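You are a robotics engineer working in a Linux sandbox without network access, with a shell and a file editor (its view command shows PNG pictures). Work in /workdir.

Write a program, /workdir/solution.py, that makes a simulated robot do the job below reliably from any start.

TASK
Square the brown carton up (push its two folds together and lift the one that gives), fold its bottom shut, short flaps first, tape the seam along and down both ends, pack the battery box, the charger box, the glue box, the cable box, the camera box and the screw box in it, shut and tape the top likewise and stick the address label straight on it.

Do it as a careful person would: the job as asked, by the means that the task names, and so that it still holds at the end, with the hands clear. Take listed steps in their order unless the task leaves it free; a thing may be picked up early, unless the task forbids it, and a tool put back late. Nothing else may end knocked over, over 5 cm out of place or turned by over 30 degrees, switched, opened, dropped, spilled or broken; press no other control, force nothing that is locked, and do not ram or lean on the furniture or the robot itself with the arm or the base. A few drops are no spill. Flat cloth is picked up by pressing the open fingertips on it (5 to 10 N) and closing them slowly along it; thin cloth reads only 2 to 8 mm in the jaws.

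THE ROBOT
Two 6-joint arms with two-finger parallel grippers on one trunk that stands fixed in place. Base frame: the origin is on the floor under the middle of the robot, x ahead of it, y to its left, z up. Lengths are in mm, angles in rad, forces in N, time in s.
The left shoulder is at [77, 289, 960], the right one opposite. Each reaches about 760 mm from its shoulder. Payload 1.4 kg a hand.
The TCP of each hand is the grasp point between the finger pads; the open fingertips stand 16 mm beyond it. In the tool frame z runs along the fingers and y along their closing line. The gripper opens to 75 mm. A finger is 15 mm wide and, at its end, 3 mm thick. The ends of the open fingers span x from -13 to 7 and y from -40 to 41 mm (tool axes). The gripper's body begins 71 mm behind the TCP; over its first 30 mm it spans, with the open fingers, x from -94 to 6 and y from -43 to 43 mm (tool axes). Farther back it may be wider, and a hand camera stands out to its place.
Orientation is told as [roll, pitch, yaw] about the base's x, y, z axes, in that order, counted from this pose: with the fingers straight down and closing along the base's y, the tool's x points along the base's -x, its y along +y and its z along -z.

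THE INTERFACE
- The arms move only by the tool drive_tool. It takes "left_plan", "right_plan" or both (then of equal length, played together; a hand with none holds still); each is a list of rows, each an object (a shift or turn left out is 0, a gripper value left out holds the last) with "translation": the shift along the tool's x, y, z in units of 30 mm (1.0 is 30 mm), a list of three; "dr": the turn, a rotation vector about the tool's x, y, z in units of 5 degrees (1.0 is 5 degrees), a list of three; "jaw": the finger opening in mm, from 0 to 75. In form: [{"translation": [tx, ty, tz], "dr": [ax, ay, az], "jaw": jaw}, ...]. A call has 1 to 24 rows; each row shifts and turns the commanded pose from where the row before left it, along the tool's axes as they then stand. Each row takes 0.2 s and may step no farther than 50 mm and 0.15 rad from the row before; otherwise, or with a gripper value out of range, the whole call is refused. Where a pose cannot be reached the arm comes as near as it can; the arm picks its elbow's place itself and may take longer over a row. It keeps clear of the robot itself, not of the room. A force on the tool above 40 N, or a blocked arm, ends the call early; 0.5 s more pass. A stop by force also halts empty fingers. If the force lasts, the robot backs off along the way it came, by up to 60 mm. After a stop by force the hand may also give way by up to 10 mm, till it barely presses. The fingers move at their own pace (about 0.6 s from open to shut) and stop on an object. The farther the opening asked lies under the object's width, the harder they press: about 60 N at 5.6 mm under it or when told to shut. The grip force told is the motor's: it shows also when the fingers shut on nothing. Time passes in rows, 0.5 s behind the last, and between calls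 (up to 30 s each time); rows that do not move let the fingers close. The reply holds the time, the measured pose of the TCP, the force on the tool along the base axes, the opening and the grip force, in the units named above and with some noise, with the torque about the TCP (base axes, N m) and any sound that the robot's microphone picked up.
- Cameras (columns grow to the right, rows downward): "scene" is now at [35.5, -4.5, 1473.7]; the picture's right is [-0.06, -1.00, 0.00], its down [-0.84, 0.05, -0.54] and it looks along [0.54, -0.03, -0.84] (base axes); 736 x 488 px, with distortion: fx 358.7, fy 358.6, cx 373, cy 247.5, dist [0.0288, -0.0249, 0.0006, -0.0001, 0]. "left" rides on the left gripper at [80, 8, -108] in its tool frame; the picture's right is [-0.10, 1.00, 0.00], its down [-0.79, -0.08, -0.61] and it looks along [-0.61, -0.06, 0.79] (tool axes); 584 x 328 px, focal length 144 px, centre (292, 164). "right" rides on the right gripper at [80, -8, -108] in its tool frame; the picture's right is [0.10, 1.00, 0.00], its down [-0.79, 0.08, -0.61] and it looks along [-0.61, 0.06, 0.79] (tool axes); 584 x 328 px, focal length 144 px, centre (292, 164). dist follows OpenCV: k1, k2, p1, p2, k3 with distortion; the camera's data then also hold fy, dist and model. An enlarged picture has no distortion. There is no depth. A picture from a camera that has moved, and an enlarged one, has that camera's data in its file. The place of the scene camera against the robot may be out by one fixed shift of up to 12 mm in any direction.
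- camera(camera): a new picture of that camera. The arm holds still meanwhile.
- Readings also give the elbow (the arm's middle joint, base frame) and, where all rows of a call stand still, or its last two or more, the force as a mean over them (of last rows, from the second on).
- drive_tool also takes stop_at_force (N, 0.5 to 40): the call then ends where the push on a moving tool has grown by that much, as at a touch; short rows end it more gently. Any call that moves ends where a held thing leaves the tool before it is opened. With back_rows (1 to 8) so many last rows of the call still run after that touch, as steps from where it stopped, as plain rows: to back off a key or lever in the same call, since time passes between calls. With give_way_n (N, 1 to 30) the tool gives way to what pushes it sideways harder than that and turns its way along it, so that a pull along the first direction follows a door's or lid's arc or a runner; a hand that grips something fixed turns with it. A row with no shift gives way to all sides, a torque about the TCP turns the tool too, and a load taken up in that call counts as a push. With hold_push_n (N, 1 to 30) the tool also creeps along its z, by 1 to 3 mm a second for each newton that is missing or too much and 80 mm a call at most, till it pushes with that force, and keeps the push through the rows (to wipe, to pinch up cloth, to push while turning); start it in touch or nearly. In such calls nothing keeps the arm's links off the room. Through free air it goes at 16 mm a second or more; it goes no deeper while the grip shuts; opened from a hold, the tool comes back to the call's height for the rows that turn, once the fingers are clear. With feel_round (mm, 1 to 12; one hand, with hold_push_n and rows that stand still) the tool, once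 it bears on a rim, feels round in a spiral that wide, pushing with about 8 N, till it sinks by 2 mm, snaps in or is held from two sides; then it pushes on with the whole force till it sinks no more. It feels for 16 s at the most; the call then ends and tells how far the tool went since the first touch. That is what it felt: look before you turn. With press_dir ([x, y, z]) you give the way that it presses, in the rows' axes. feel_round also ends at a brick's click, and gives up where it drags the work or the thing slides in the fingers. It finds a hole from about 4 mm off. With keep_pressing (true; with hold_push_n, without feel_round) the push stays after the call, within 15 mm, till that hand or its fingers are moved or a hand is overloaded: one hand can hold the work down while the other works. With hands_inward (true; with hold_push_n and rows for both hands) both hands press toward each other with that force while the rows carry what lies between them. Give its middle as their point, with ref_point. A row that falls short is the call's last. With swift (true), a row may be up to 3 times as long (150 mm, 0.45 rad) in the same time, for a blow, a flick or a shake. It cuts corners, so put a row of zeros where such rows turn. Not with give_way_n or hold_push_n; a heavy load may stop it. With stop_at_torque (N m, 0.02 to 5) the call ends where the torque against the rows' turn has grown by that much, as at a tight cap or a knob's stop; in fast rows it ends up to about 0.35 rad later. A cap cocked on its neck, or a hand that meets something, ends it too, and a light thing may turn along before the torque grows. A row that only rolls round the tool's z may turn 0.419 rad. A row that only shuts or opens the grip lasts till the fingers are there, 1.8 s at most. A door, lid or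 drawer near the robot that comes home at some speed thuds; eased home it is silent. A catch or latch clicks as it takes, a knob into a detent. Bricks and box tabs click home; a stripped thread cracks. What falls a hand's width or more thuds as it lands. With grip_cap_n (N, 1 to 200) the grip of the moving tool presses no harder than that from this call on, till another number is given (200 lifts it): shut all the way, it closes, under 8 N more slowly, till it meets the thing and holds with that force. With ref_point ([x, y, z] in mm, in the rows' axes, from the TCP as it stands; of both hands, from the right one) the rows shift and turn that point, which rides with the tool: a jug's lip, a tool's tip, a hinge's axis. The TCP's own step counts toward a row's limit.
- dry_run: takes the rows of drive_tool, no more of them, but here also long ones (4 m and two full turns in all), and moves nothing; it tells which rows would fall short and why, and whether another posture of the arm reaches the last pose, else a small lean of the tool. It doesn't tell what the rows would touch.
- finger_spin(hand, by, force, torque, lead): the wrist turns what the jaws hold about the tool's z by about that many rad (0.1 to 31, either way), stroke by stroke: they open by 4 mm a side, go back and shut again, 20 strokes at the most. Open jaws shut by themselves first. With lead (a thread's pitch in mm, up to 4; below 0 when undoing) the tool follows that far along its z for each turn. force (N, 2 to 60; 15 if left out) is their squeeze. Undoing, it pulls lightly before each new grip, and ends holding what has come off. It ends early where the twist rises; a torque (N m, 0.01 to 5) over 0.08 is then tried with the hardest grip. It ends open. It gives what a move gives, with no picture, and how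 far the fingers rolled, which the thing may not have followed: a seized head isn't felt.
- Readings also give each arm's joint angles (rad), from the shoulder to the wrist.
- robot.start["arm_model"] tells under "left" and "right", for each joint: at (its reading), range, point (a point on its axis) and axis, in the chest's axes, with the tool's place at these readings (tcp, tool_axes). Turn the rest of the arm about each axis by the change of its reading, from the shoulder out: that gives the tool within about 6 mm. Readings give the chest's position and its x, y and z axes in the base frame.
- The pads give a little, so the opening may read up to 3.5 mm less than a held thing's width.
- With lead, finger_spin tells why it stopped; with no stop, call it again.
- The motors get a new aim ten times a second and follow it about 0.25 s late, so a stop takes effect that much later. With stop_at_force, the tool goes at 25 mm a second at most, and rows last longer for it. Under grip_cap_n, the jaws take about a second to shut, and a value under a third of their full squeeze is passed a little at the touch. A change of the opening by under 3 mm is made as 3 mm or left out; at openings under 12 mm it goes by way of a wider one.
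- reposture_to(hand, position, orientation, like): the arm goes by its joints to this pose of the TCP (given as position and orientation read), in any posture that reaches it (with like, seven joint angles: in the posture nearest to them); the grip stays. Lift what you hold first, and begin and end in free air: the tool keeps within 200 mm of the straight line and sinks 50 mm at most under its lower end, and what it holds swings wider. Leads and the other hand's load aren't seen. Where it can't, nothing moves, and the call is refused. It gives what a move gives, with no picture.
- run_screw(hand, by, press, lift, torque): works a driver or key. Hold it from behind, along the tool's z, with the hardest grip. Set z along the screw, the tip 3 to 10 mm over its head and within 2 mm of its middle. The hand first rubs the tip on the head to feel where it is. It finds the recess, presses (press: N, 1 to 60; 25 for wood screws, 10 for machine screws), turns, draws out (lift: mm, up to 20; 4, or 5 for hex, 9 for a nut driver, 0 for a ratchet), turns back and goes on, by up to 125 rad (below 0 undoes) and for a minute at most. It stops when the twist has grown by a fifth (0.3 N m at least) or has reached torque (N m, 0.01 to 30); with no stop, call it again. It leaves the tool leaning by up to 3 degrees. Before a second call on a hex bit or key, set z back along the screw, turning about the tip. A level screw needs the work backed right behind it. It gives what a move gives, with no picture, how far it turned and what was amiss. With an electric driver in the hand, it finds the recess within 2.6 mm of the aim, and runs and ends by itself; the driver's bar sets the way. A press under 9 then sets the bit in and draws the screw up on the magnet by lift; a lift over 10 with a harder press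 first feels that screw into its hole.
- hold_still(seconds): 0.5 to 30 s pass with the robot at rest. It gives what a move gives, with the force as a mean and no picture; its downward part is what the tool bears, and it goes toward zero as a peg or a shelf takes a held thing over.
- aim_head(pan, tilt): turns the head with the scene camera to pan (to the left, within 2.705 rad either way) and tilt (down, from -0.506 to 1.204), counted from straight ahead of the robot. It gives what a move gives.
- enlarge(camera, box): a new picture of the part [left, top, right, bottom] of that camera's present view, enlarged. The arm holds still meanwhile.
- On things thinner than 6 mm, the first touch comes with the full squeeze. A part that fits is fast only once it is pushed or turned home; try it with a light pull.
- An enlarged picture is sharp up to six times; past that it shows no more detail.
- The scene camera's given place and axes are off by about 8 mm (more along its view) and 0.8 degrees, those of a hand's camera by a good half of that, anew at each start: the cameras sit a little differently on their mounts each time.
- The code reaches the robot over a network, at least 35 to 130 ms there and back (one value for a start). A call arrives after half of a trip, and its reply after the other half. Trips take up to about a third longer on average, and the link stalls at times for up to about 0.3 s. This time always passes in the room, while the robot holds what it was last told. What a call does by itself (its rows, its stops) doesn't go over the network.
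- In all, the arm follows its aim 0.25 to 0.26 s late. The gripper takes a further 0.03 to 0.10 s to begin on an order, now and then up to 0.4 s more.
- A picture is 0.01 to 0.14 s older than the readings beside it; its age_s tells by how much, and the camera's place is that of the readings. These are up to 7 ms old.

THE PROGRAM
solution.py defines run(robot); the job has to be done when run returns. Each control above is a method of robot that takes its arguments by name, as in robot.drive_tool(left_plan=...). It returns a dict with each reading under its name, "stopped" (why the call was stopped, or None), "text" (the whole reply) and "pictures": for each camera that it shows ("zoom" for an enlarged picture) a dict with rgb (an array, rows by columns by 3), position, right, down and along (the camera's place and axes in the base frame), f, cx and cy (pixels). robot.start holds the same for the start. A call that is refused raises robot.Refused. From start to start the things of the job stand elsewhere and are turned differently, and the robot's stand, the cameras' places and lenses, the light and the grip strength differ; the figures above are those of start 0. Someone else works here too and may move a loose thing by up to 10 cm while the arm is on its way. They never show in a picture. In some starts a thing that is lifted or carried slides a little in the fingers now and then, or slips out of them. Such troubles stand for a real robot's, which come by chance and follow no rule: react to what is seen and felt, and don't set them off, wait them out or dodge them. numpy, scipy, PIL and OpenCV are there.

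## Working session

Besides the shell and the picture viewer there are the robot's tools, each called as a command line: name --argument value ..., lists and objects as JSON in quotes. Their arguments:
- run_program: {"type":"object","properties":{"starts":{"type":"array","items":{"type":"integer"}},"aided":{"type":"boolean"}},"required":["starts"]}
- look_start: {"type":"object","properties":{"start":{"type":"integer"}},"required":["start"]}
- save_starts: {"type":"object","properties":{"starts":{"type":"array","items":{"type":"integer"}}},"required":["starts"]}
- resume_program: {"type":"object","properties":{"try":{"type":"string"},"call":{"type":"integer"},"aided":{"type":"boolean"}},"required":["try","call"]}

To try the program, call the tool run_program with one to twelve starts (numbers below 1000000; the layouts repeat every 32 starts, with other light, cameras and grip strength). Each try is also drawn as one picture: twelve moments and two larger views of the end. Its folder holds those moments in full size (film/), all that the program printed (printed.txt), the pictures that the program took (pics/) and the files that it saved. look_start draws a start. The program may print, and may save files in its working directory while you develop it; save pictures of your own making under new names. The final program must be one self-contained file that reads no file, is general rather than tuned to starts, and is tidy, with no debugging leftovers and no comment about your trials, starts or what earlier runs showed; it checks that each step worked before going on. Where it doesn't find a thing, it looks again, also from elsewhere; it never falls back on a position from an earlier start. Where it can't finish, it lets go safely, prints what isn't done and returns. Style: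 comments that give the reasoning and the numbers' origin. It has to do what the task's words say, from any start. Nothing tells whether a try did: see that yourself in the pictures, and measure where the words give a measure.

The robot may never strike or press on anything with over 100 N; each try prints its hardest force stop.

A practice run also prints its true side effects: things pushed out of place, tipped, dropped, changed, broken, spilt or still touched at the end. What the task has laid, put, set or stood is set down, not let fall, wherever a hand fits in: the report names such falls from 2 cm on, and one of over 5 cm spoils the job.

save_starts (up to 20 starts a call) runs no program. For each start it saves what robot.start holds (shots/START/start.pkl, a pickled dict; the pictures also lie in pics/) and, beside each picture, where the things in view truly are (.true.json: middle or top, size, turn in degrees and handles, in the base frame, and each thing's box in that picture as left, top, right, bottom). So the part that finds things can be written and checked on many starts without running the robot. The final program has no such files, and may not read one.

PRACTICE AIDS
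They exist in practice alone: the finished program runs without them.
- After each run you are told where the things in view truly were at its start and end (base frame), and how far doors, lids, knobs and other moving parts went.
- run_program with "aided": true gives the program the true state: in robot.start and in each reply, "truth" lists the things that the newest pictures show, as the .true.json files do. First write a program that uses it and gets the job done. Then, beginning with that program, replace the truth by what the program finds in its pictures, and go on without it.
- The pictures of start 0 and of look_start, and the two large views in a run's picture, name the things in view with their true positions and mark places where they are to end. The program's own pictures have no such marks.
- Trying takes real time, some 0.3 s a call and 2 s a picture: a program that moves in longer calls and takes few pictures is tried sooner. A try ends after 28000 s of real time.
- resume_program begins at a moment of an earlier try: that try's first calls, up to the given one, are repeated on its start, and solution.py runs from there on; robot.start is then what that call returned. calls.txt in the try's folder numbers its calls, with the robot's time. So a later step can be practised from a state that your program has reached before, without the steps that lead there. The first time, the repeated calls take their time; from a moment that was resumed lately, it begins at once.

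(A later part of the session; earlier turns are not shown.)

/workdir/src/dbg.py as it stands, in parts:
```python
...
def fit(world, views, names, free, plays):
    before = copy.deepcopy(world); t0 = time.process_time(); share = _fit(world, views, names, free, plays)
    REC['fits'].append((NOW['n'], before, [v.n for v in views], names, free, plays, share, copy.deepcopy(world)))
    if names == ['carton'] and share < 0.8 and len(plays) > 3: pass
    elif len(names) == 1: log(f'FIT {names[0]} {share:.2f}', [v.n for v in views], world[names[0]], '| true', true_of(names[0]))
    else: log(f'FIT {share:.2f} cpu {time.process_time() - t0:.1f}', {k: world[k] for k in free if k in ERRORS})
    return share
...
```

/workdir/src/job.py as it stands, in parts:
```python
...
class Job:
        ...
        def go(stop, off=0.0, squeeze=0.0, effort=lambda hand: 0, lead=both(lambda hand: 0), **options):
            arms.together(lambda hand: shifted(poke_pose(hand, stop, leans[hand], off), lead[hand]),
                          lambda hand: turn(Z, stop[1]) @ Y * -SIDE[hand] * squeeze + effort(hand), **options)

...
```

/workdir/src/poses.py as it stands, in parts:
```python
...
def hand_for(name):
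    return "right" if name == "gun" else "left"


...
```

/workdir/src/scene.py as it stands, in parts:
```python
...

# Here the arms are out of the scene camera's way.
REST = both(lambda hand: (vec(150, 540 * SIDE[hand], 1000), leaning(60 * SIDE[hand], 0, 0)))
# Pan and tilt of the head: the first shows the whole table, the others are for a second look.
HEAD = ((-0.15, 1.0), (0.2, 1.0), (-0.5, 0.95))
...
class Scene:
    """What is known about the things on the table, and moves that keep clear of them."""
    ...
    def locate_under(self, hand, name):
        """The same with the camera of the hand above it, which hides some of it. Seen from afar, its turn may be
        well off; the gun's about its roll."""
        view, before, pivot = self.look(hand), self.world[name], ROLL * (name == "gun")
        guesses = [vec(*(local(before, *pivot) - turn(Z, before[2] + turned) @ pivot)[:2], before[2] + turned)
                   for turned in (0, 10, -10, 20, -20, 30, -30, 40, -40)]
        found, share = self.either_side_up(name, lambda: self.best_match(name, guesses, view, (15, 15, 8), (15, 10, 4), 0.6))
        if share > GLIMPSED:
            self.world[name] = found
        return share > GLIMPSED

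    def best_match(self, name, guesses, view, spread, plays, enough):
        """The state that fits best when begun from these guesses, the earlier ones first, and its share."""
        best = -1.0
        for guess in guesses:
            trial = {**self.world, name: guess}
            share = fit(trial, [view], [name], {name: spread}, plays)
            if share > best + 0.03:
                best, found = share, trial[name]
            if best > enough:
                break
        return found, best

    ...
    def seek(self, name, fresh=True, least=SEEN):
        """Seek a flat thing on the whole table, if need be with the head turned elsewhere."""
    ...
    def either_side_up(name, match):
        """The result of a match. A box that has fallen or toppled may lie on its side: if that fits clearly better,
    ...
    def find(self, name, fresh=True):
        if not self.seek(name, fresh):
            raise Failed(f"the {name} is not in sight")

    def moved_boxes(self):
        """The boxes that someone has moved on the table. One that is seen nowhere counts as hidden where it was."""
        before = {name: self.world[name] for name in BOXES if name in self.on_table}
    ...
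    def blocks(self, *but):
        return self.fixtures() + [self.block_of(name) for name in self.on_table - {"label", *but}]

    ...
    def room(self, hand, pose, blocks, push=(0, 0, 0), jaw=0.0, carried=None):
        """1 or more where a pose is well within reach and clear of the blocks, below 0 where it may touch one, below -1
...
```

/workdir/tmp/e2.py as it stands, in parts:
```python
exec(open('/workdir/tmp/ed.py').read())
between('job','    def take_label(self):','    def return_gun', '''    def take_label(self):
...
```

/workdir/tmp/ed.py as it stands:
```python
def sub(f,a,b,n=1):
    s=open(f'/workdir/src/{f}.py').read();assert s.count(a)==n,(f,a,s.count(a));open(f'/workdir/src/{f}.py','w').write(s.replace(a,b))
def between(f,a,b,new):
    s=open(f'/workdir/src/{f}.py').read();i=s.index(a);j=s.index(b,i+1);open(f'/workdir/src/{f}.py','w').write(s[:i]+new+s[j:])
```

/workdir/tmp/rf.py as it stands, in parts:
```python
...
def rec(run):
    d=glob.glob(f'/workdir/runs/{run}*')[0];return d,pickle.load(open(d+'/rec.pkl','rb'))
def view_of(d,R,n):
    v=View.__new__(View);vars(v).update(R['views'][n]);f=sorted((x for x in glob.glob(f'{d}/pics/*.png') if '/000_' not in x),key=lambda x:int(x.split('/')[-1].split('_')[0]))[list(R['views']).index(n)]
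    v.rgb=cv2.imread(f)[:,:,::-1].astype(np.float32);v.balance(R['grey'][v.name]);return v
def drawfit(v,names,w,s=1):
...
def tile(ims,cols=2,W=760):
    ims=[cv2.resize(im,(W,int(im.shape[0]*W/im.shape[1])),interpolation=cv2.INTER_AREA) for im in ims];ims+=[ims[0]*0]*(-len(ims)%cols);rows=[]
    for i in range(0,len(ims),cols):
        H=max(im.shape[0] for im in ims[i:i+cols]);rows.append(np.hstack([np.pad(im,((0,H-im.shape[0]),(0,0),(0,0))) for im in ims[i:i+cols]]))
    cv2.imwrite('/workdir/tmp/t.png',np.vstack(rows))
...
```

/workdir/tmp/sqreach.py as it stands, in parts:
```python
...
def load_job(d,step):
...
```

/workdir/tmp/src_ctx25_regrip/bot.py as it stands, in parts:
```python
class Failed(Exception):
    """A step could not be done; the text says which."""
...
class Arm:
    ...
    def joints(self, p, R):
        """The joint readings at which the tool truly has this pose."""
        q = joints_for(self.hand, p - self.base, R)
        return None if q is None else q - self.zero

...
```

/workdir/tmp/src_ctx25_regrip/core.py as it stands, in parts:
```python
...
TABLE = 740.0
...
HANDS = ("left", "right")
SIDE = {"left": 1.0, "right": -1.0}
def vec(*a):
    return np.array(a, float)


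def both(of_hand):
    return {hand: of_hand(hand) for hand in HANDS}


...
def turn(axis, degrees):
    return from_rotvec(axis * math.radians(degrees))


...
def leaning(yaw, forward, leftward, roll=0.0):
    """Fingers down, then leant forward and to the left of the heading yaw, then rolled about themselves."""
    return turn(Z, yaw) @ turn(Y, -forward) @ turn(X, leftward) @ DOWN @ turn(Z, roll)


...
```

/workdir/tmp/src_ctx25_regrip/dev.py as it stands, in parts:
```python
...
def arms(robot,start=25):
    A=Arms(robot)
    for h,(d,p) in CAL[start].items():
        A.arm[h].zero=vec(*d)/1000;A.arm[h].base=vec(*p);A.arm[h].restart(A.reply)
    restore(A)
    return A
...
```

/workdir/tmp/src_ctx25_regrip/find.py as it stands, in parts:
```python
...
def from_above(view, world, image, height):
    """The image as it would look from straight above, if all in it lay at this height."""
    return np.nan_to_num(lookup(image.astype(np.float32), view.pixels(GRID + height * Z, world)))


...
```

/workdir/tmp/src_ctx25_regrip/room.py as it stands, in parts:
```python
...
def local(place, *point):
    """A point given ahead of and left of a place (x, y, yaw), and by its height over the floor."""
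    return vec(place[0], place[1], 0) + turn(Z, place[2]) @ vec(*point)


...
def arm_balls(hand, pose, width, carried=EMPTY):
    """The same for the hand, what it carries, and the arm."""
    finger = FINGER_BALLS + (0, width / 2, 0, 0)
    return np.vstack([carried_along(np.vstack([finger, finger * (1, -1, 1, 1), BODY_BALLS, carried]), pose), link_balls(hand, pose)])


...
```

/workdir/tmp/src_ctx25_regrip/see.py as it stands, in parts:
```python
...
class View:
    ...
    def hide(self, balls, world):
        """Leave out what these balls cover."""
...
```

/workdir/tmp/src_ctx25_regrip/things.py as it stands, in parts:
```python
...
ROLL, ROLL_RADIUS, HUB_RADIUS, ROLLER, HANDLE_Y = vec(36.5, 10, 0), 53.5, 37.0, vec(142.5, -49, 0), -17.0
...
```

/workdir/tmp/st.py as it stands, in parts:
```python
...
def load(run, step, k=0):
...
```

View /workdir/tmp/t.png

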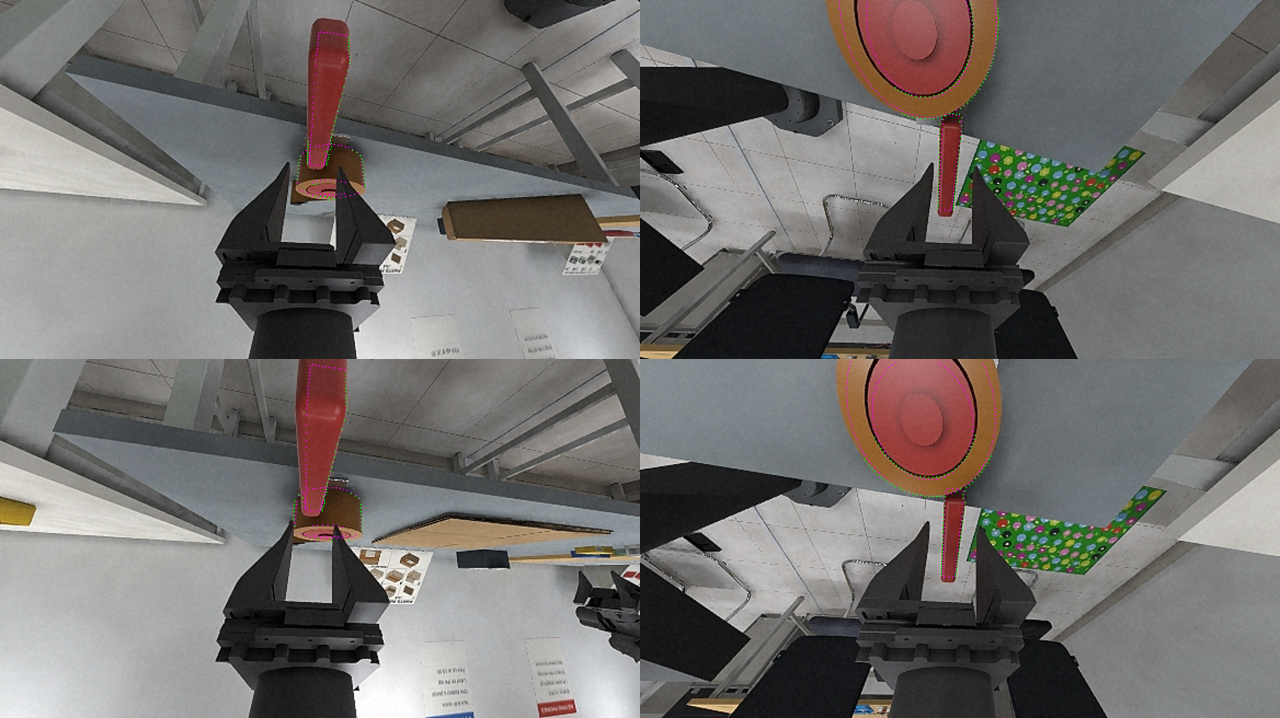

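```bash
cd /workdir && cat > tmp/freez.py <<'E'
exec(open('/workdir/tmp/rf.py').read().split("if __name__")[0])
import copy
rows=[]
for d in sorted(glob.glob('/workdir/runs/14[02]_*'))+sorted(glob.glob('/workdir/runs/139_*')):
    try: R=pickle.load(open(d+'/rec.pkl','rb'))
    except Exception as e: continue
    seen=set()
    for n,w,vs,names,free,plays,share,after in R['fits']:
        if len(vs)!=1 or R['views'][vs[0]]['name'] not in HANDS or names[0]!='gun' or n in seen: continue
        seen.add(n); V=[view_of(d,R,vs[0])]; hand=V[0].name
        a=copy.deepcopy(w); s0=fit(a,V,names,free,plays)
        b=copy.deepcopy(w); s1=fit(b,V,names,{**free,hand:(0,)*8+(10,)},plays)
        rows.append((d[-13:],n,names[0],s0,s1,b[hand][8]-w[hand][8],*(b[names[0]]-a[names[0]]),*a[names[0]][:2]))
A=np.array([r[3:] for r in rows]); print(len(A),'mean',A.mean(0).round(2),'sd',A.std(0).round(2))
for t in (.4,.5,.6,.7): print(t,(A[:,0]<t).sum(),(A[:,1]<t).sum())
for r in sorted(rows,key=lambda r:r[3])[:30]: print(r[:3],np.round(r[3:],2))
E
time python3 -W ignore tmp/freez.py
```

```text
330 mean [   0.8    0.9   -4.3   -1.2   -0.4   -0.2  413.8 -651.8] sd [ 0.2  0.2  2.6  3.8  1.   0.4 79.9 74.6]
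0.4 20 17
0.5 31 21
0.6 53 22
0.7 91 24
('140_start1141', 688, 'gun') [   0.     0.     0.     0.     0.     0.   433.2 -555.2]
('140_start1144', 79, 'gun') [   0.2    0.2    7.9    9.7    1.1    0.1  457.1 -584. ]
('140_start1141', 102, 'gun') [   0.3    0.3    0.4    0.4   -0.1   -0.   380.1 -557.6]
('139_start1133', 99, 'gun') [   0.3    0.3   -4.2   -7.8    0.8   -0.2  450.6 -717.7]
('142_start1156', 120, 'gun') [   0.3    0.3   -4.7   -7.8   -1.    -0.5  504.2 -720.8]
('142_start1162', 102, 'gun') [   0.3    0.3   -3.3   -5.2   -0.4   -0.3  460.1 -715.2]
('142_start1157', 136, 'gun') [   0.3    0.3   -2.7   -3.9   -0.1   -0.1  450.  -716.9]
('142_start1155', 774, 'gun') [   0.3    0.3   -1.7   -2.7   -0.4    0.1  433.9 -679.4]
('142_start1155', 115, 'gun') [   0.3    0.3   -1.5   -2.4   -1.    -0.2  473.7 -658.7]
('142_start1153', 86, 'gun') [   0.3    0.3   -0.7   -0.9   -0.6    0.1  644.1 -478.3]
('139_start1130', 99, 'gun') [   0.3    0.3   -1.3   -2.    -0.2   -0.2  456.8 -716.5]
('140_start1140', 133, 'gun') [   0.3    0.4   -3.7   -5.5    0.6    0.2  530.  -682.4]
('139_start1137', 67, 'gun') [   0.3    0.3   -0.8   -0.6   -0.8    0.5  555.  -517.8]
('140_start1141', 123, 'gun') [   0.3    0.3    0.3    0.3   -0.     0.   376.2 -575. ]
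('140_start1142', 83, 'gun') [   0.4    0.4   -1.1   -1.2    0.1    0.   451.6 -515.2]
('140_start1142', 596, 'gun') [   0.4    0.3   -2.4   -3.    -0.6   -0.2  486.1 -577.4]
('142_start1161', 66, 'gun') [   0.4    0.4   -0.1   -0.1    0.     0.   384.8 -568.4]
('139_start1183', 85, 'gun') [   0.4    0.4   -1.9   -2.4   -0.4   -0.3  493.4 -568. ]
('139_start1135', 97, 'gun') [   0.4    0.4   -4.4   -8.4   -0.6   -1.2  566.2 -602.8]
('142_start1162', 785, 'gun') [   0.4    0.8  -10.   -10.1   -3.2    0.6  299.5 -751.3]
('139_start1151', 83, 'gun') [   0.4    0.4   -1.1   -0.6   -0.5    0.8  489.8 -570.4]
('139_start1134', 115, 'gun') [   0.4    0.4   -4.8   -6.1    0.5    0.6  385.4 -676.9]
('142_start1162', 118, 'gun') [   0.4    0.8   -9.7   -9.7   -3.1   -0.   308.  -759.8]
('139_start1135', 407, 'gun') [   0.4    1.    -9.8    5.8    0.8   -0.2  384.1 -720. ]
('139_start1135', 921, 'gun') [   0.4    0.8   -9.6  -14.    -5.    -0.1  398.7 -714. ]
('139_start1139', 65, 'gun') [   0.5    0.5    1.6    1.8    0.4   -0.3  493.6 -427.7]
('142_start1157', 150, 'gun') [   0.5    0.8   -7.6   -8.2   -1.9    0.3  295.5 -760.5]
('139_start1130', 112, 'gun') [   0.5    0.8   -8.3  -10.5   -3.7   -0.2  310.2 -759.8]
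('142_start1162', 293, 'gun') [   0.5    1.   -10.8    5.    -0.3   -0.6  290.5 -762.7]
('139_start1135', 865, 'gun') [   0.5    1.   -11.9    4.1   -0.    -0.8  378.3 -719.9]
real	0m17.938s
user	0m17.825s
sys	0m0.175s
```

```bash
cd /workdir && cat src/room.py; sed -n 1,120p src/plan.py
```

```text
# ---------------------------------------------------------------- keeping clear

# A finger as balls (x, y from its pad, z, radius), then the gripper's body and the camera on its stalk.
FINGER_BALLS = np.array([(-8, 1, 12, 4), (2, 1, 12, 4), (-20, 3, -15, 6), (0, 3, -15, 6), (-55, 8, -55, 8), (-3, 8, -55, 8), (-35, 25, -55, 8)])
BODY_BALLS = np.array([(-44 + r * cos(a), 0.85 * r * sin(a), z, 12) for z, r in ((-81, 38), (-100, 38), (-135, 28), (-166, 25)) for a in range(0, 360, 45)]
                      + [(30, 0, -112, 10), (55, 0, -112, 10), (83, 0, -112, 22)])
# The robot keeps its arms off its own stand and the post of its head, by an outline of the hand that is somewhat
# wider than the hand itself. Both were measured with dry_run.
STAND = [(vec(0, 0, 427), np.eye(3), vec(167, 430, 428)), (vec(-60, 0, 1100), np.eye(3), vec(40, 40, 400))]
OUTLINE = np.array([(0, 0, 10, 5), (84, 0, -118, 21), *((x, y, -62, r) for x, r in ((0, 8), (-87, 6)) for y in (-54, 54))])
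TABLE_TOP = vec(600, 0, TABLE - 50), np.eye(3), vec(420, 1100, 50)


def tip_at(point, R, tip=TIP):
    return point - R @ tip, R


def local(place, *point):
    """A point given ahead of and left of a place (x, y, yaw), and by its height over the floor."""
    return vec(place[0], place[1], 0) + turn(Z, place[2]) @ vec(*point)


def cuboid(shape, K):
    """Middle, axes and half sizes of the block with these axes that holds the shape."""
    corners = np.vstack([points for _, points in shape]) @ K
    return K @ (corners.max(0) + corners.min(0)) / 2, K, np.ptp(corners, axis=0) / 2


def carried_along(balls, pose):
    return np.column_stack([balls[:, :3] @ pose[1].T + pose[0], balls[:, 3]])


def link_balls(hand, pose):
    """Balls (x, y, z, radius) that cover the arm up to its wrist."""
    q = joints_for(hand, *pose)
    if q is None:
        return EMPTY
    swung, fore = from_rotvec(-SIDE[hand] * q[0] * Z), q[1] + q[2] - FORE_BEND
    upper, forearm = (length * swung @ vec(math.sin(angle), 0, math.cos(angle)) for length, angle in ((UPPER, q[1]), (FORE, fore)))
    elbow, wrist = SHOULDER[hand] + 20 * swung @ X + upper, pose[0] - pose[1] @ TCP_FROM_WRIST
    links = [(*(elbow - upper * t), 50) for t in (0.25, 0.5, 0.75, 1)] + [(*(elbow + forearm * t), 50 - 10 * t) for t in (0, 0.25, 0.5, 0.75, 1)]
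    # The wrist's motor juts out square to the last link.
    motor = np.cross(wrist - elbow - forearm, swung @ Y) / WRIST_LINK
    return np.vstack([links, (*wrist, 40), (*(wrist + 36 * motor), 30), (*(wrist + 66 * motor), 32)])


def arm_balls(hand, pose, width, carried=EMPTY):
    """The same for the hand, what it carries, and the arm."""
    finger = FINGER_BALLS + (0, width / 2, 0, 0)
    return np.vstack([carried_along(np.vstack([finger, finger * (1, -1, 1, 1), BODY_BALLS, carried]), pose), link_balls(hand, pose)])


def gap(balls, blocks):
    """The least distance between any ball and any block; negative where they overlap."""
    least = 1000.0
    for middle, K, half in blocks:
        beyond = np.abs((balls[:, :3] - middle) @ K) - half
        least = min(least, (np.linalg.norm(np.maximum(beyond, 0), axis=1) + np.minimum(beyond.max(1), 0) - balls[:, 3]).min())
    return least


def gap_to_stand(hand, pose):
    return gap(np.vstack([carried_along(OUTLINE, pose), link_balls(hand, pose) + (0, 0, 0, 3)]), STAND)


def gap_between(balls, others):
    return (np.linalg.norm(balls[:, None, :3] - others[:, :3], axis=2) - balls[:, 3:] - others[:, 3]).min()


def footprint(place, ahead, left):
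    """Balls just over the table that fill these two ranges, ahead of and left of a place."""
    spans = [np.linspace(low + 10, high - 10, int((high - low) / 22) + 1) for low, high in (ahead, left)]
    points = np.array([(a, b, TABLE + 12) for a in spans[0] for b in spans[1]])
    return np.column_stack([points @ turn(Z, place[2]).T + vec(*place[:2], 0), np.full(len(points), 10.0)])


def best_of(options, rating):
    """The first option that is rated 1 or more, else the best one; and its rating."""
    best = (None, -math.inf)
    for option in options:
        mark = rating(option)
        if mark > best[1]:
            best = option, mark
        if mark >= 1:
            break
    return best


def places_near(place, xs, ys, yaws):
    """A grid of places, those nearest to the given one first; a degree counts like 3 mm."""
    return sorted((vec(*option) for option in itertools.product(xs, ys, yaws)), key=lambda option: distance(option, place))


def distance(a, b):
    return math.hypot(a[0] - b[0], a[1] - b[1], 3 * wrap(a[2] - b[2]))


# ---------------------------------------------------------------- where to work

# The carton slides at about a third of the force that holds it down, and the tape needs 5 N on its walls.
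LEDGE_PUSH, HOLD_PUSH = vec(2, 0, -10), vec(0, 0, -18)
# The roller's way down and off the last wall (along, up, pitch), and how far along the flap the left hand holds meanwhile.
LAST_WALL, PIN = ((160, 10, -55), (160, -54, -58), (205, -58, -25), (205, 55, -25)), 30


class Plan:
    """The work places. Each is the one nearest to a handy spot at which all the poses of its step are in reach and
    clear of the fixtures. keep_out is the space that the steps need, as balls; loose things must leave it."""

    def __init__(self, scene):
        self.scene, self.near = scene, scene.world["table"][0][0]
        self.fixtures, self.keep_out, self.missed = scene.fixtures(), np.zeros((0, 4)), []
        flat, handy = scene.world["carton"][:3], vec(np.clip(self.near + 110, 400, 430), -50, 0)
        xs, ys = range(340, 461, 15), range(-5, -171, -15)
        self.tipping = self.choose(places_near(handy, xs, ys, [0]), self.tipping_needs)
        # Both arms reach a seam only when it runs slantwise, from far right to near left.
        self.taping = self.choose(places_near(vec(430, -105, 44), range(400, 451, 10), range(-75, -136, -10), (41, 44, 47)), self.taping_needs)
        self.packing = self.choose([self.tipping] + places_near(self.tipping, xs, ys, [0]), self.packing_needs)
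        self.keep_out_when_square = self.keep_out
        options = places_near(flat, range(425, 561, 15), range(-60, -281, -20), (-16, -8, 0, 8, 16))
        self.squaring = self.choose([flat] + options if abs(flat[2]) < 20 else options, self.squaring_needs)
        self.drag_route(flat)

    def choose(self, places, needs):
        """needs gives what the carton covers, a first rating and the poses, each with its push and its load."""
        best = -math.inf

        def rating(place):
            nonlocal best
            covered, mark, poses = needs(place)
            mark = min(mark, gap(covered, self.fixtures) / 12)
            for hand, pose, push, carried in poses if mark > best else ():
                mark = min(mark, self.scene.room(hand, pose, self.fixtures, push, carried=carried))
                if mark <= best:
                    break
            best = max(best, mark)
            return mark

        place, _ = best_of(places, rating)
        covered, _, poses = needs(place)
        self.keep_out = np.vstack([self.keep_out, covered, *(arm_balls(hand, pose, 0, carried) for hand, pose, _, carried in poses)])
        self.keep_out = self.keep_out[self.keep_out[:, 2] - self.keep_out[:, 3] < TABLE + 75]
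        return place

    def support(self, place, least):
        """The rating of a place that must be at least so far from the table's near edge."""
        return (place[0] - self.near - least) / 15

    def pokes(self, way, blocks):
        """For each hand the lean with which it can follow these stops, and the worse of the two ratings."""
        tips = way[-1][2] > 0
        leans = [(forward, inward) for inward in (42, 36, 50, 58) + (() if tips else (30, 26))
                 for forward in ((70, 64, 76, 58) if tips else (40, 55, 65, 75, 25, 10))]

        def rating(hand, lean):
            mark = math.inf
            for stop, off in ((way[0], 40), (way[-1], 40), (way[0], 0), (way[len(way) // 2], 0), (way[-1], 0)):
                push = turn(Z, stop[1]) @ Y * -SIDE[hand] * (0 if off else squeeze_for(way))
                mark = min(mark, self.scene.room(hand, poke_pose(hand, stop, lean, off), blocks, push))
                if mark < -1:
                    break
            return mark

        found = both(lambda hand: best_of(leans, functools.partial(rating, hand)))
        return both(lambda hand: found[hand][0]), min(mark for _, mark in found.values())

    def poking(self, way):
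        leans, _ = self.pokes(way, self.fixtures)
        for hand, stop, off in itertools.product(HANDS, (way[0], way[-1]), (0, 40)):
            yield hand, poke_pose(hand, stop, leans[hand], off), turn(Z, stop[1]) @ Y * -SIDE[hand] * (0 if off else squeeze_for(way)), EMPTY

    @staticmethod
    def folding(place, top):
        for hand in HANDS:
            for angle, off in ((0, 18), (90, 3)):
                for pose_of in (short_flap_pose, long_flap_pose):
                    yield hand, shifted(pose_of(hand, place, top, angle, off), (0 if angle else 35) * Z), (0, 0, 0), EMPTY

    def squaring_needs(self, place):
        def poses():
            yield "left", ledge_pose(place, -150, TABLE), (0, 0, -3), EMPTY
            yield "left", ledge_pose(place, -125, TABLE + CARD), LEDGE_PUSH, EMPTY
            for angle in (0, 30, 148):
                yield "right", lifting_pose(place, angle), (0, 0, 0), EMPTY
            yield "right", shifted(lifting_pose(place, 0), -20 * Y), (0, 0, 0), EMPTY
            yield from self.poking(way)

        way = tipping_way(place, self.tipping, 0)
        borne = min(self.support(place, 150), self.support(local(place, -35, -305, 0), 20))
        return np.vstack([flat_footprint(place, HALF_LONG + 70), swept_by(way)]), borne, poses()

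    def tipping_needs(self, place):
        def poses():
            yield from self.folding(place, TOP[1])
            for tipped in (1, 2):
                yield from self.poking(tipping_way(place, place, tipped))
        return footprint(place, (-148, 148), (-126, 126)), self.support(place, 50), poses()

    def pin_room(self, place, top, held, pin):
        """The rating of the room between the left arm, with its fingertip so far along the flap, and the right one at
        the last wall. The gun may come 10 mm into the balls."""
        pinning, between = arm_balls("left", pin_pose(place, top, pin, 0), 0), math.inf
        for pose in (taping_pose(place, held, along, top + up, pitch) for along, up, pitch in LAST_WALL):
            between = min(between, gap_between(pinning, arm_balls("right", pose, 22)) - self.scene.arms.elbow_room,
                          gap_between(pinning, balls_of("gun", compose(pose, held))) + 10)
        return between / 12

    def pin_for(self, place, top, held):
        """Near the middle of the flap the fingertip holds the carton best; toward its end the arms have more room."""
        return best_of(range(PIN, 71, 10), lambda pin: 0.6 + min(self.pin_room(place, top, held, pin),
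                                                                 self.scene.room("left", pin_pose(place, top, pin, 30), [])))[0]

    def taping_needs(self, place):
        """The roller pushes the carton along and turns it a little: the poses for the last wall and for the way back allow for that."""
        held = gun_in_hand(np.zeros(6))
```

```bash
cd /workdir && sed -n 120,270p src/plan.py; cat tmp/sqreach.py | head -30
```

```text
        held = gun_in_hand(np.zeros(6))

        def poses():
            for tipped, top in TOP.items():
                for along, up, pitch in ((-165, -55, 25), (-130, 12, 25), *LAST_WALL):
                    yield "right", taping_pose(place, held, along, top + up, pitch), (0, 0, 0), balls_of("gun", held)
                for pose_of, above in ((functools.partial(straddle_pose, place, top), 75), (functools.partial(pin_pose, place, top, PIN), 30)):
                    yield "left", pose_of(0), HOLD_PUSH, EMPTY
                    yield "left", pose_of(above), (0, 0, 0), EMPTY
                yield from self.poking(moving_way(self.tipping, place, tipped))
            yield from self.poking(moving_way(place + (8, 10, 4), self.tipping, 1))

        covered = np.vstack([footprint((*place[:2], yaw), (-92, 92), (-126, 150)) for yaw in (0, place[2] / 2, place[2])])
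        return covered, min(self.support(place, 65), self.pin_room(place, TOP[1], held, PIN)), poses()

    def packing_needs(self, place):
        def poses():
            yield from self.folding(place, TOP[3])
            yield "left", entry_pose(place, 24), (0, 0, 0), EMPTY
            for name in BOXES:
                yield "left", packing_pose(np.r_[place, 90], name, grasps_for(name, upright=True)[0]), (0, 0, 0), EMPTY
        return footprint(place, (-92, 92), (-126, 126)), self.support(place, 40), poses()

    def label_grasp(self, place):
        """The roll, skew and lean with which the left hand gets at the label past the shut carton, and their rating.
        Steep fingers bend the label against its feeder, and may squeeze it out."""
        # 8 mm more are allowed for the corners of the gripper's body, which stand out of its balls.
        carton = *on_table(place, MIDDLE[3]), vec(HALF_WIDE, HALF_LONG, HALF_HIGH) + CARD + 8
        scene, label = self.scene, self.scene.world["label"]

        def rating(grasp):
            mark = min(scene.room("left", label_pose(label_spot(place), along, TOP[3] + up, *grasp[:2]), []) for along, up in ((-11, 110), (-85, 11)))
            return min(mark, 0.45 if grasp[2] < 70 else 1, *(scene.room("left", label_pose(label, along, LABEL_HEIGHT, *grasp), [carton], jaw=26)
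                                                             for along in np.linspace(-85, LABEL_GRIP, 4)))

        return best_of([(roll, skew, lean) for lean in (78, 70, 60) for skew in (0, -18, -35, 18) for roll in (90, -90)], rating)

    def labelling_needs(self, place):
        def poses():
            yield "right", dab_pose(label_spot(place), -42, 22), (0, 0, -4), EMPTY
            yield "right", dab_pose(label_spot(place), 42, 22, 40), (0, 0, 0), EMPTY
            yield from self.poking(moving_way(self.taping, place, 3))
        return footprint(place, (-92, 92), (-126, 126)), min(self.support(place, 65), self.label_grasp(place)[1]), poses()

    def drag_route(self, start):
        """Where the flat carton is dragged to: straight to the squaring place, or by way of one other."""
        end, blocks = self.squaring, self.fixtures + STAND
        if distance(start, end) < 1:
            return []
        least = min(10, *(gap(flat_footprint(place), blocks) for place in (start, end)))

        def swept(stops):
            return [flat_between(a, b, t) for a, b in zip([start] + stops, stops) for t in np.linspace(0, 1, 2 + int(distance(a, b) / 30))]

        def rating(stops):
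            return min(min(1.3 + (gap(flat_footprint(place), blocks) - least) / 10, (local(place, 0, -HALF_WIDE, 0)[0] - self.near - 80) / 15)
                       for place in swept(stops))

        halfway = flat_between(start, end, 0.5)
        detours = places_near(halfway, halfway[0] + np.arange(-90, 31, 30), halfway[1] + np.arange(-120, 61, 30), (start[2], halfway[2], end[2]))
        stops, _ = best_of([[end]] + [[via, end] for via in detours], rating)
        self.keep_out = np.vstack([self.keep_out, *map(flat_footprint, swept(stops))])
        return stops

    def grasp_room(self, name, state, grasp, blocks):
        """The rating of a grasp on a thing at this place, with the fingers open, and of the pose above it. Grasps like
        one that has missed are rated lower."""
        hand, pose = hand_for(name), compose(frame_of(name, state), grasp)
        jaw = width_in(name, grasp) + 14
        misses = sum(np.all(np.array(apart(pose, missed)) < 15) for missed in self.missed)
        # If they can, the hand's body and camera stay 12 mm over the table: so thick is the flat carton.
        mark = min(1 - 0.5 * misses, 1 + (80 - jaw) / 3, gap(carried_along(BODY_BALLS, pose), [TABLE_TOP]) / 8 - 0.5,
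                   self.scene.room(hand, pose, blocks, jaw=min(jaw, 75), carried=EMPTY))
        return mark if mark < -1 else min(mark, self.scene.room(hand, shifted(pose, 55 * Z), blocks, jaw=min(jaw, 75), carried=EMPTY))

    def drawing(self, name):
        """The nearest place to which a fingertip can drag a thing so that it is easy to take, the hand's lean, and their
        rating. On its way the thing may nudge loose ones by 25 mm."""
        scene, (_, right), (_, left) = self.scene, *self.scene.world["table"]
        start, blocks, plain = scene.world[name], scene.obstacles(name), grasps_for(name)[:16]
        loose = [(middle, K, half - (25, 25, -100)) for middle, K, half in map(scene.block_of, scene.on_table - {name, "label"})]
        half = scene.block_of(name)[2]

        def lean_for(end):
            return best_of((20, 35, 50, 60, 70), lambda lean: min(scene.room(hand_for(name), drawing_pose(name, place, lean, above), blocks)
                                                                   for place in (start, end) for above in (0, 35)))

        def rating(end):
            swept = np.vstack([footprint(place, (-half[0], half[0]), (-half[1], half[1])) for place in np.linspace(start, end, 7)[1:]])
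            mark = min(0.3 + gap(swept, scene.fixtures()) / 10, 0.3 + gap(swept, loose) / 35, self.support(end, 50),
                       (min(left - end[1], end[1] - right) - 50) / 15)
            if mark < 0:
                return mark - 2
            return min(mark, lean_for(end)[1], best_of(plain, lambda grasp: self.grasp_room(name, end, grasp, blocks))[1])

        end, mark = best_of([start + far * vec(cos(way), sin(way), 0) for far in range(40, 281, 40) for way in range(0, 360, 10)], rating)
        return end, lean_for(end)[0], mark

    def pushing(self, name, place):
        """The poses of a fingertip that pushes a box off the ones that it rests on, and their rating. The tip passes
        as low as it can over all that lies flat, and the box comes to lie some 80 mm farther on, on free table."""
        scene, blocks, left = self.scene, self.scene.blocks(name), self.scene.world["table"][1, 1]

        def poses(height, way, lean):
            return [pointing_pose("left", local((*place[:2], way), along, 0, TABLE + height), lean) for along in (-70, -30, 10, 50)]

        def rating(option):
            end = vec(*local((*place[:2], option[1]), 80, 0, 0)[:2], option[1])
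            mark = min(1 + gap(footprint(end, (-35, 35), (-35, 35)), blocks) / 20, self.support(end, 60), (left - end[1] - 60) / 15)
            return mark if mark < -1 else min(mark, *(0.6 + scene.room("left", pose, blocks) for pose in poses(*option)))

        heights = sorted(size[2] + 6 for size in BOXES.values() if size[2] >= BOXES[name][2])
        option, mark = best_of(itertools.product(heights, range(0, 360, 20), (10, 30, 50)), rating)
        return poses(*option), mark

    def out_of_the_way(self, name, state):
        """The rating of a place for a box or the gun: below 0 in the way of the work, 0.3 or more outside it, the
        more the better it can be taken upright when its turn comes."""
        mark = gap(self.keep_out, [self.scene.block_of(name, state)]) / 8
        if mark < 0.3:
            return mark - 0.3
        standing = (*on_table(self.packing, TABLE + 95), vec(HALF_WIDE + 8, HALF_LONG + 8, 95))
        blocks = self.scene.blocks(name, "carton") + [standing]
        return np.clip(0.5 + best_of(grasps_for(name, upright=True), lambda grasp: self.grasp_room(name, state, grasp, blocks))[1], 0.3, mark)

    def parking(self, name, grasp):
        """The best place for a thing that will be held with this grasp, and its rating."""
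        (near, right), (_, left) = self.scene.world["table"]
        state, others = self.scene.world[name], self.scene.blocks(name)
        if name == "gun":
            options = places_near(state, np.arange(near + 60, 690, 30), np.arange(max(right + 110, -820), -330, 30), range(-10, 101, 15))
        else:
            # Filling up from the near left corner leaves the most room for the rest.
            corner = vec(near, min(left, 480), 0)
            options = places_near(corner, np.arange(near + 35, 560, 15), np.arange(corner[1] - 30, 0, -15), [0])
            options = [option + (0, 0, yaw) for option in options for yaw in (0, 180, -90, 90, -45, 135)]

        def rating(option):
            middle, K, half = self.scene.block_of(name, option)
            extent = np.abs(K) @ half
            # 8 mm from the table's edges will do, but 20 mm are better.
            inside = min(option[0] - extent[0] - near, left - option[1] - extent[1])
            mark = 1.0 if name == "gun" else min(inside / 8, 0.8 + inside / 100)
            if mark >= 0:
                mark = min(mark, (gap(footprint(option, (-half[0], half[0]), (-half[1], half[1])), others) - 12) / 10)
            if mark >= 0:
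                mark = min(mark, self.grasp_room(name, option, grasp, others))
            return mark - 100 if mark < 0 else min(mark, self.out_of_the_way(name, option))

        return best_of(options, rating)
exec(open('/workdir/tmp/v2.py').read())
import glob
def load_job(d,step):
    R=pickle.load(open(d+'/rec.pkl','rb'))
    st=[s for s in R['states'] if s[1]==step]
    if not st: return None
    world,arm,ont,feeder,grey,held,packed,home,plan=pickle.loads(st[0][2])
    arms=Arms.__new__(Arms); arms.arm={}
    for h in HANDS:
        a=Arm.__new__(Arm); vars(a).update(arm[h]); arms.arm[h]=a
    arms.reply={'left_width':0,'right_width':0}; arms.elbow_room=25
    sc=Scene.__new__(Scene); sc.arms=arms; sc.world=world; sc.on_table=ont; sc.feeder=feeder
    p=Plan.__new__(Plan); vars(p).update(plan,scene=sc)
    job=Job.__new__(Job); job.arms,job.scene,job.world,job.plan,job.held,job.packed=arms,sc,world,p,{},packed
    return job
if __name__=='__main__':
  for d in sorted(glob.glob('/workdir/runs/13[689]_*')):
    job=load_job(d,'square the carton up'); p=job.plan; arm=job.arms.arm['right']; out=[]
    for dp in ((0,0,0),(0,-12,0),(12,0,0),(0,0,4),(0,0,-4)):
        pl=p.squaring+dp; b=shifted(lifting_pose(pl,0),-turn(Z,pl[2])@Y*17)
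        out.append(f"{slack(arm.joints(*b)):.2f}/{slack(arm.joints(*shifted(b,30*Z))):.2f}")
    if float(out[0].split('/')[1])<0.15: print(d[-4:],p.squaring,*out,np.round(arm.joints(*shifted(b,30*Z)),2).tolist())
  print(LOW.tolist(),HIGH.tolist())
```

```bash
cd /workdir && cat > tmp/altrest.py <<'E'
exec(open('/workdir/tmp/sqreach.py').read().split("if __name__")[0])
exec(open('/workdir/tmp/rf.py').read().split("if __name__")[0].split('import glob')[1])
d,R=rec('142_start1162'); job=load_job(d,'put the tape gun back'); w=job.world
ks=[k for k,v in R['views'].items() if v['name']=='scene' and 786<k<795]; print(ks, w['table'])
ims=[]
for cand in ((150,540,1000,60,0),(330,120,1000,-20,0),(400,60,1000,-30,20),(300,100,950,-30,0),(-20,620,1000,95,0),(0,800,950,100,40)):
    v=view_of(d,R,ks[2]); x,y,z,f,l=cand
    balls=[]
    for h in ('right',):
        pose=(vec(x,y*SIDE[h],z),leaning(f*SIDE[h],l,0)); balls.append(arm_balls(h,pose,0)); print(cand,'%.2f'%job.scene.room(h,pose,job.scene.blocks()),np.round(job.arms.arm[h].joints(*pose),2))
    v.hide(np.vstack(balls),w)
    vis=from_above(v,w,np.isfinite(v.light),TABLE+30)
    im=np.dstack([from_above(v,w,v.rgb[...,c],TABLE+30)*(0.4+0.6*vis) for c in (2,1,0)]).astype(np.uint8)[::-1,::-1]
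    ims.append(np.ascontiguousarray(im))
tile(ims,3,500)
E
python3 -W ignore tmp/altrest.py
```

```text
[788, 790, 792, 794] [[ 243. -998.]
 [ 863.  332.]]
(150, 540, 1000, 60, 0) 1.34 [-1.2  0.1  1.6  1.4  1.6 -0.1]
(330, 120, 1000, -20, 0) 0.78 [0.6 0.3 1.3 1.5 1.6 0.3]
(400, 60, 1000, -30, 20) 4.09 [0.6 0.4 1.3 1.1 1.6 0.1]
(300, 100, 950, -30, 0) 2.91 [0.7 0.3 1.6 1.2 1.6 0.2]
(-20, 620, 1000, 95, 0) 0.49 [-1.8  0.4  1.2  1.5  1.6 -0.1]
(0, 800, 950, 100, 40) 5.20 [-1.7  0.5  1.5  0.5  1.6  0.1]
```

View /workdir/tmp/t.png

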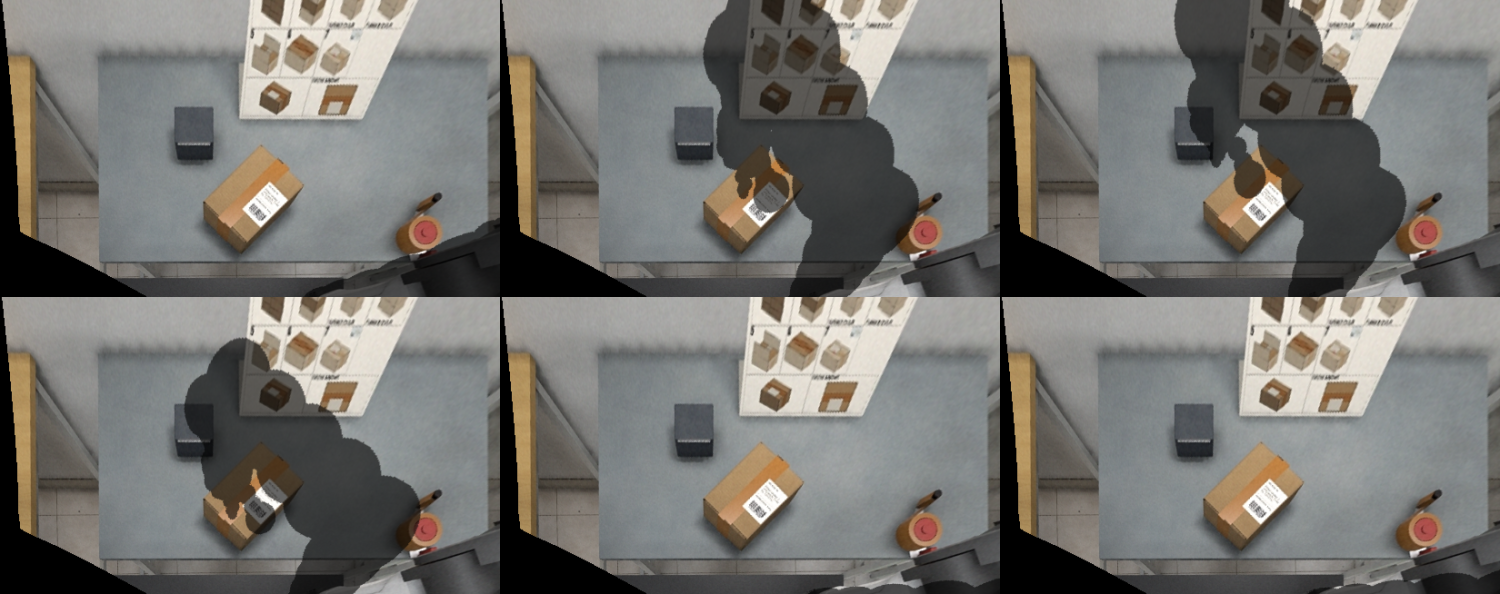

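```bash
cd /workdir && python3 - <<'E'
exec(open('tmp/ed.py').read())
sub('scene','''# Here the arms are out of the scene camera's way.
REST = both(lambda hand: (vec(150, 540 * SIDE[hand], 1000), leaning(60 * SIDE[hand], 0, 0)))
''','''# At rest the arms hide only a corner of the table from the scene camera; swung back by 30 degrees more, nothing.
REST = both(lambda hand: (vec(150, 540 * SIDE[hand], 1000), leaning(60 * SIDE[hand], 0, 0)))
SWUNG_BACK = both(lambda hand: (vec(15, 543 * SIDE[hand], 1000), leaning(90 * SIDE[hand], 0, 0)))
''')
sub('scene','''        found, share = self.either_side_up(name, lambda: self.best_match(name, guesses, view, (15, 15, 8), (15, 10, 4), 0.6))
''','''        # Far out to the side the hand may be 10 mm lower than reckoned; the gun is large enough in the picture to show that.
        height = {hand: np.r_[np.zeros(8), 10]} if name == "gun" else {}
        found, share = self.either_side_up(name, lambda: self.best_match(name, guesses, view, (15, 15, 8), (15, 10, 4), 0.6, **height))
''')
sub('scene','''    def best_match(self, name, guesses, view, spread, plays, enough):
''','''    def best_match(self, name, guesses, view, spread, plays, enough, **errors):
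''')
sub('scene','''            share = fit(trial, [view], [name], {name: spread}, plays)
''','''            share = fit(trial, [view], [name], {name: spread, **errors}, plays)
''')
sub('scene','''        if not self.seek(name, fresh):
            raise Failed(f"the {name} is not in sight")
''','''        if not self.seek(name, fresh):
            self.go(hand_for(name), SWUNG_BACK[hand_for(name)])
            if not self.seek(name):
                raise Failed(f"the {name} is not in sight")
''')
E
grep -n "def hand_for" -A3 src/*.py; cat > tmp/freez2.py <<'E'
exec(open('/workdir/tmp/rf.py').read().split("if __name__")[0])
import copy
rows=[]
for d in sorted(glob.glob('/workdir/runs/14[02]_*'))+sorted(glob.glob('/workdir/runs/13[689]_*')):
    try: R=pickle.load(open(d+'/rec.pkl','rb'))
    except Exception as e: continue
    seen=set()
    for n,w,vs,names,free,plays,share,after in R['fits']:
        if len(vs)!=1 or R['views'][vs[0]]['name'] not in HANDS or names[0]!='gun' or n in seen: continue
        seen.add(n); V=view_of(d,R,vs[0]); hand=V.name
        sc=Scene.__new__(Scene); sc.world=w; before=w['gun']
        guesses=[vec(*(local(before,*ROLL)-turn(Z,before[2]+t)@ROLL)[:2],before[2]+t) for t in (0,10,-10,20,-20,30,-30,40,-40)]
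        a,s0=sc.best_match('gun',guesses,V,(15,15,8),(15,10,4),0.6)
        b,s1=sc.best_match('gun',guesses,V,(15,15,8),(15,10,4),0.6,**{hand:np.r_[np.zeros(8),10]})
        rows.append((d[-13:],n,s0,s1,*(b-a),*(b-before)))
A=np.array([r[2:] for r in rows]); print(len(A),'mean',A.mean(0).round(2),'sd',A.std(0).round(2))
for t in (.4,.5,.6,.7): print(t,(A[:,0]<t).sum(),(A[:,1]<t).sum())
for r in rows:
    if r[3]<0.65 or abs(r[6])>3 or np.hypot(r[4],r[5])>15: print(r[:2],[round(float(x),2) for x in r[2:]])
E
time python3 -W ignore tmp/freez2.py; grep -n -B14 -A8 'EXC' runs/142_start1156/log.txt | cut -c1-200 | head -50;  grep -n -B8 -A3 'EXC' runs/142_start1157/log.txt | cut -c1-200 | head -30
```

```text
src/poses.py:78:def hand_for(name):
src/poses.py-79-    return "right" if name == "gun" else "left"
src/poses.py-80-
src/poses.py-81-
562 mean [ 0.8  0.9 -1.3 -0.4 -0.1 -0.2 -1.6  0.6] sd [0.1 0.1 3.8 1.5 2.4 4.5 2.6 2.9]
0.4 3 2
0.5 13 2
0.6 42 2
0.7 125 7
('140_start1141', 688) [0.27, 0.24, -21.3, 16.54, 1.57, 46.65, 7.73, 22.87]
('142_start1156', 136) [0.52, 0.78, -18.27, 1.33, -1.05, -10.18, 2.46, 0.6]
('142_start1162', 104) [0.58, 0.65, -4.88, -1.0, -0.3, -2.55, -1.19, -0.65]
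('138_start1124', 133) [0.69, 0.76, -17.23, -1.46, -2.02, -9.05, -1.35, -1.13]
('138_start1125', 642) [0.5, 0.72, 7.73, -5.53, -14.06, 7.06, -3.71, 0.27]
('138_start1125', 644) [0.54, 0.71, -13.18, 6.47, 22.03, -3.08, -2.42, -0.33]
('138_start1125', 646) [0.47, 0.72, -9.15, 8.69, 18.99, 1.78, -0.6, 0.63]
('138_start1125', 649) [0.23, 0.22, 0.23, 0.06, -0.03, -6.49, -3.84, 0.05]
('138_start1125', 655) [0.55, 0.72, 18.17, -14.38, 43.63, 11.65, -7.42, 8.57]
('138_start1125', 823) [0.52, 0.79, -18.56, -6.21, -2.16, -8.56, -1.67, -0.46]
('138_start1125', 839) [0.46, 0.8, -16.8, 2.45, 1.15, -20.18, -0.95, -0.3]
('139_start1135', 113) [0.57, 0.85, -19.97, -7.72, -2.95, -7.31, -2.97, -0.93]
946-[730 1290]   m8 r:[326  45 791] lag[ 1 -7 -2] P[0 0 0] w22 
947-[731 1293]   m10 r:[323  40 903] lag[ 2 -4 -1] P[0 0 0] w22  snap
948-[732 1295]   m5 l:[474  23 883] lag[-1 -2 -1] P[0 0 0] w0 
949-[733 1300]  m22 l:[153 548 982] lag[-2 -5  2] P[0 0 0] w0 
950-[733 1300]  > put right [ 368.7 -738.7    2.4]
951-[734 1306]   m24 r:[390 -62 891] lag[ 124 -719  -67] P[0 0 0] w22 
952-[735 1312]   m24 r:[ 586 -255  893] lag[ -73 -527  -69] P[0 0 0] w22 
953-[736 1317]   m24 r:[ 514 -788  825] lag[-1  6 -1] P[0 0 0] w22 
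954-[737 1318]   m1 r:[ 514 -787  825] lag[-1  5 -1] P[0 0 0] w22 
955-[738 1319]   m4 r:[ 519 -792  802] lag[ -6  10 -19] P[0 0 0] w22 
956-[739 1320]   m1 r:[ 518 -790  797] lag[ -5   8 -14] P[0 0 0] w22 
957-[740 1321]   m1 r:[ 520 -788  796] lag[ -6   7 -13] P[0 0 0] w22 
958-[741 1322]   m4 r:[ 521 -790  788] lag[ -8   8 -21] P[0 0 0] w22 
959-[744 1325]   m1 r:[ 311 -764  743] lag[0 0 0] P[0 0 0] w38 
960:[744 1325]   EXC put Failed('a move was cut short (stopped in row 1 (right hand): the force on the tool passed its limit at 40 N (the readings are from after the stop); the commanded pose is now t
961:[744 1325]  EXC tape Failed('a move was cut short (stopped in row 1 (right hand): the force on the tool passed its limit at 40 N (the readings are from after the stop); the commanded pose is now t
962-[744 1325] > back_off
963-[745 1326]  m3 l:[153 547 981] lag[0 0 0] P[0 0 0] w0 r:[ 311 -764  743] lag[0 0 0] P[0 0 0] w38 
964-[746 1327]  m1 l:[153 547 981] lag[0 0 0] P[0 0 0] w0 
965-[747 1328]  m6 r:[ 310 -762  811] lag[ 0 -2  3] P[0 0 0] w38 
966-[747 1328] > tape
967-[748 1332]  m17 r:[ 152 -544  985] lag[-1  2 -1] P[0 0 0] w0 
968-[749 1332]  FIT carton 0.89 [749] [449.7 -75.   47.1  91.2  90.   90.   90.   90.   90.   89.   90.   84.2   3. ] | true 
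969-[749 1332]  FIT carton 0.73 [749] [449.4 -75.2  47.2  91.4  90.   90.   90.   90.   90.   54.6  90.   56.1   3. ] | true 
255-[186  290]   m4 l:[ 328 -268  747] lag[ 0  1 -3] P[0 0 0] w0 
256-[187  292]   m4 l:[ 328 -267  743] lag[1 0 1] P[  2   0 -10] w0 LEAD79/0.09 
257-[188  294]  m9 r:[ 382 -569  770] lag[1 1 2] P[0 0 0] w0 
258-[189  295]  m2 r:[ 381 -568  751] lag[2 0 1] P[0 0 0] w0 
259-[190  296]  m1 r:[ 382 -565  751] lag[ 1 -3  1] P[0 0 0] w0 
260-[191  297]  m1 r:[ 382 -569  751] lag[1 1 1] P[0 0 0] w0 
261-[192  298]  m4 r:[ 385 -571  742] lag[-1  3 -3] P[ 0  0 -3] w0 
262-[195  303]  m15 r:[ 389 -552  747] lag[0 0 0] P[0 0 0] w0 
263:[195  303]  EXC square_once Failed('a move was cut short (stopped in row 12 (right hand): the force on the tool passed its limit at 40 N (the readings are from after the stop); the commanded pose 
264-[195  303] > back_off
265-[196  304]  m3 l:[ 328 -271  748] lag[0 0 0] P[0 0 0] w0 r:[ 389 -552  747] lag[0 0 0] P[0 0 0] w0 
266-[197  306]  m6 l:[ 310 -255  808] lag[ 0 -1  3] P[0 0 0] w0 
real	0m38.845s
user	0m38.400s
sys	0m0.382s
```

```bash
cd /workdir && cat > tmp/freez3.py <<'E'
exec(open('/workdir/tmp/rf.py').read().split("if __name__")[0])
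ims=[]
for a in sys.argv[1:]:
    run,n=a.split(':');d,R=rec(run)
    _,w,vs,names,free,plays,share,after=[f for f in R['fits'] if f[0]==int(n)][0]
    V=view_of(d,R,vs[0]); hand=V.name; before=w['gun']
    w=dict(w); s=fit(w,[V],names,{**free,hand:np.r_[np.zeros(8),10]},plays); print(a,before,w['gun'],s,w[hand][8])
    ims.append(drawfit(V,names,w,2))
tile(ims,2,640)
E
python3 -W ignore tmp/freez3.py 138_start1125:642 138_start1125:644 138_start1125:649 138_start1125:655 138_start1125:839 140_start1141:688
```

```text
138_start1125:642 [ 335.7 -713.1  219.6] [ 342.8 -716.8  219.9] 0.7162790697674418 -7.624417785352562
138_start1125:644 [ 335.1 -711.2  234. ] [ 332.  -713.7  233.7] 0.7067307692307693 -7.30228888899287
138_start1125:649 [ 356.1 -729.4  193.3] [ 349.6 -733.3  193.3] 0.2231404958677686 -2.4351634195225804
138_start1125:655 [ 292.7 -775.5   40.7] [ 299.  -779.4   39.7] 0.5683453237410072 -7.548187667898935
138_start1125:839 [ 431.8 -715.2   -4.3] [ 411.7 -716.1   -4.6] 0.8 -7.058874923365005
140_start1141:688 [ 433.2 -555.2   63.8] [ 433.2 -555.2   63.8] 0.0 0.09986920578464296
```

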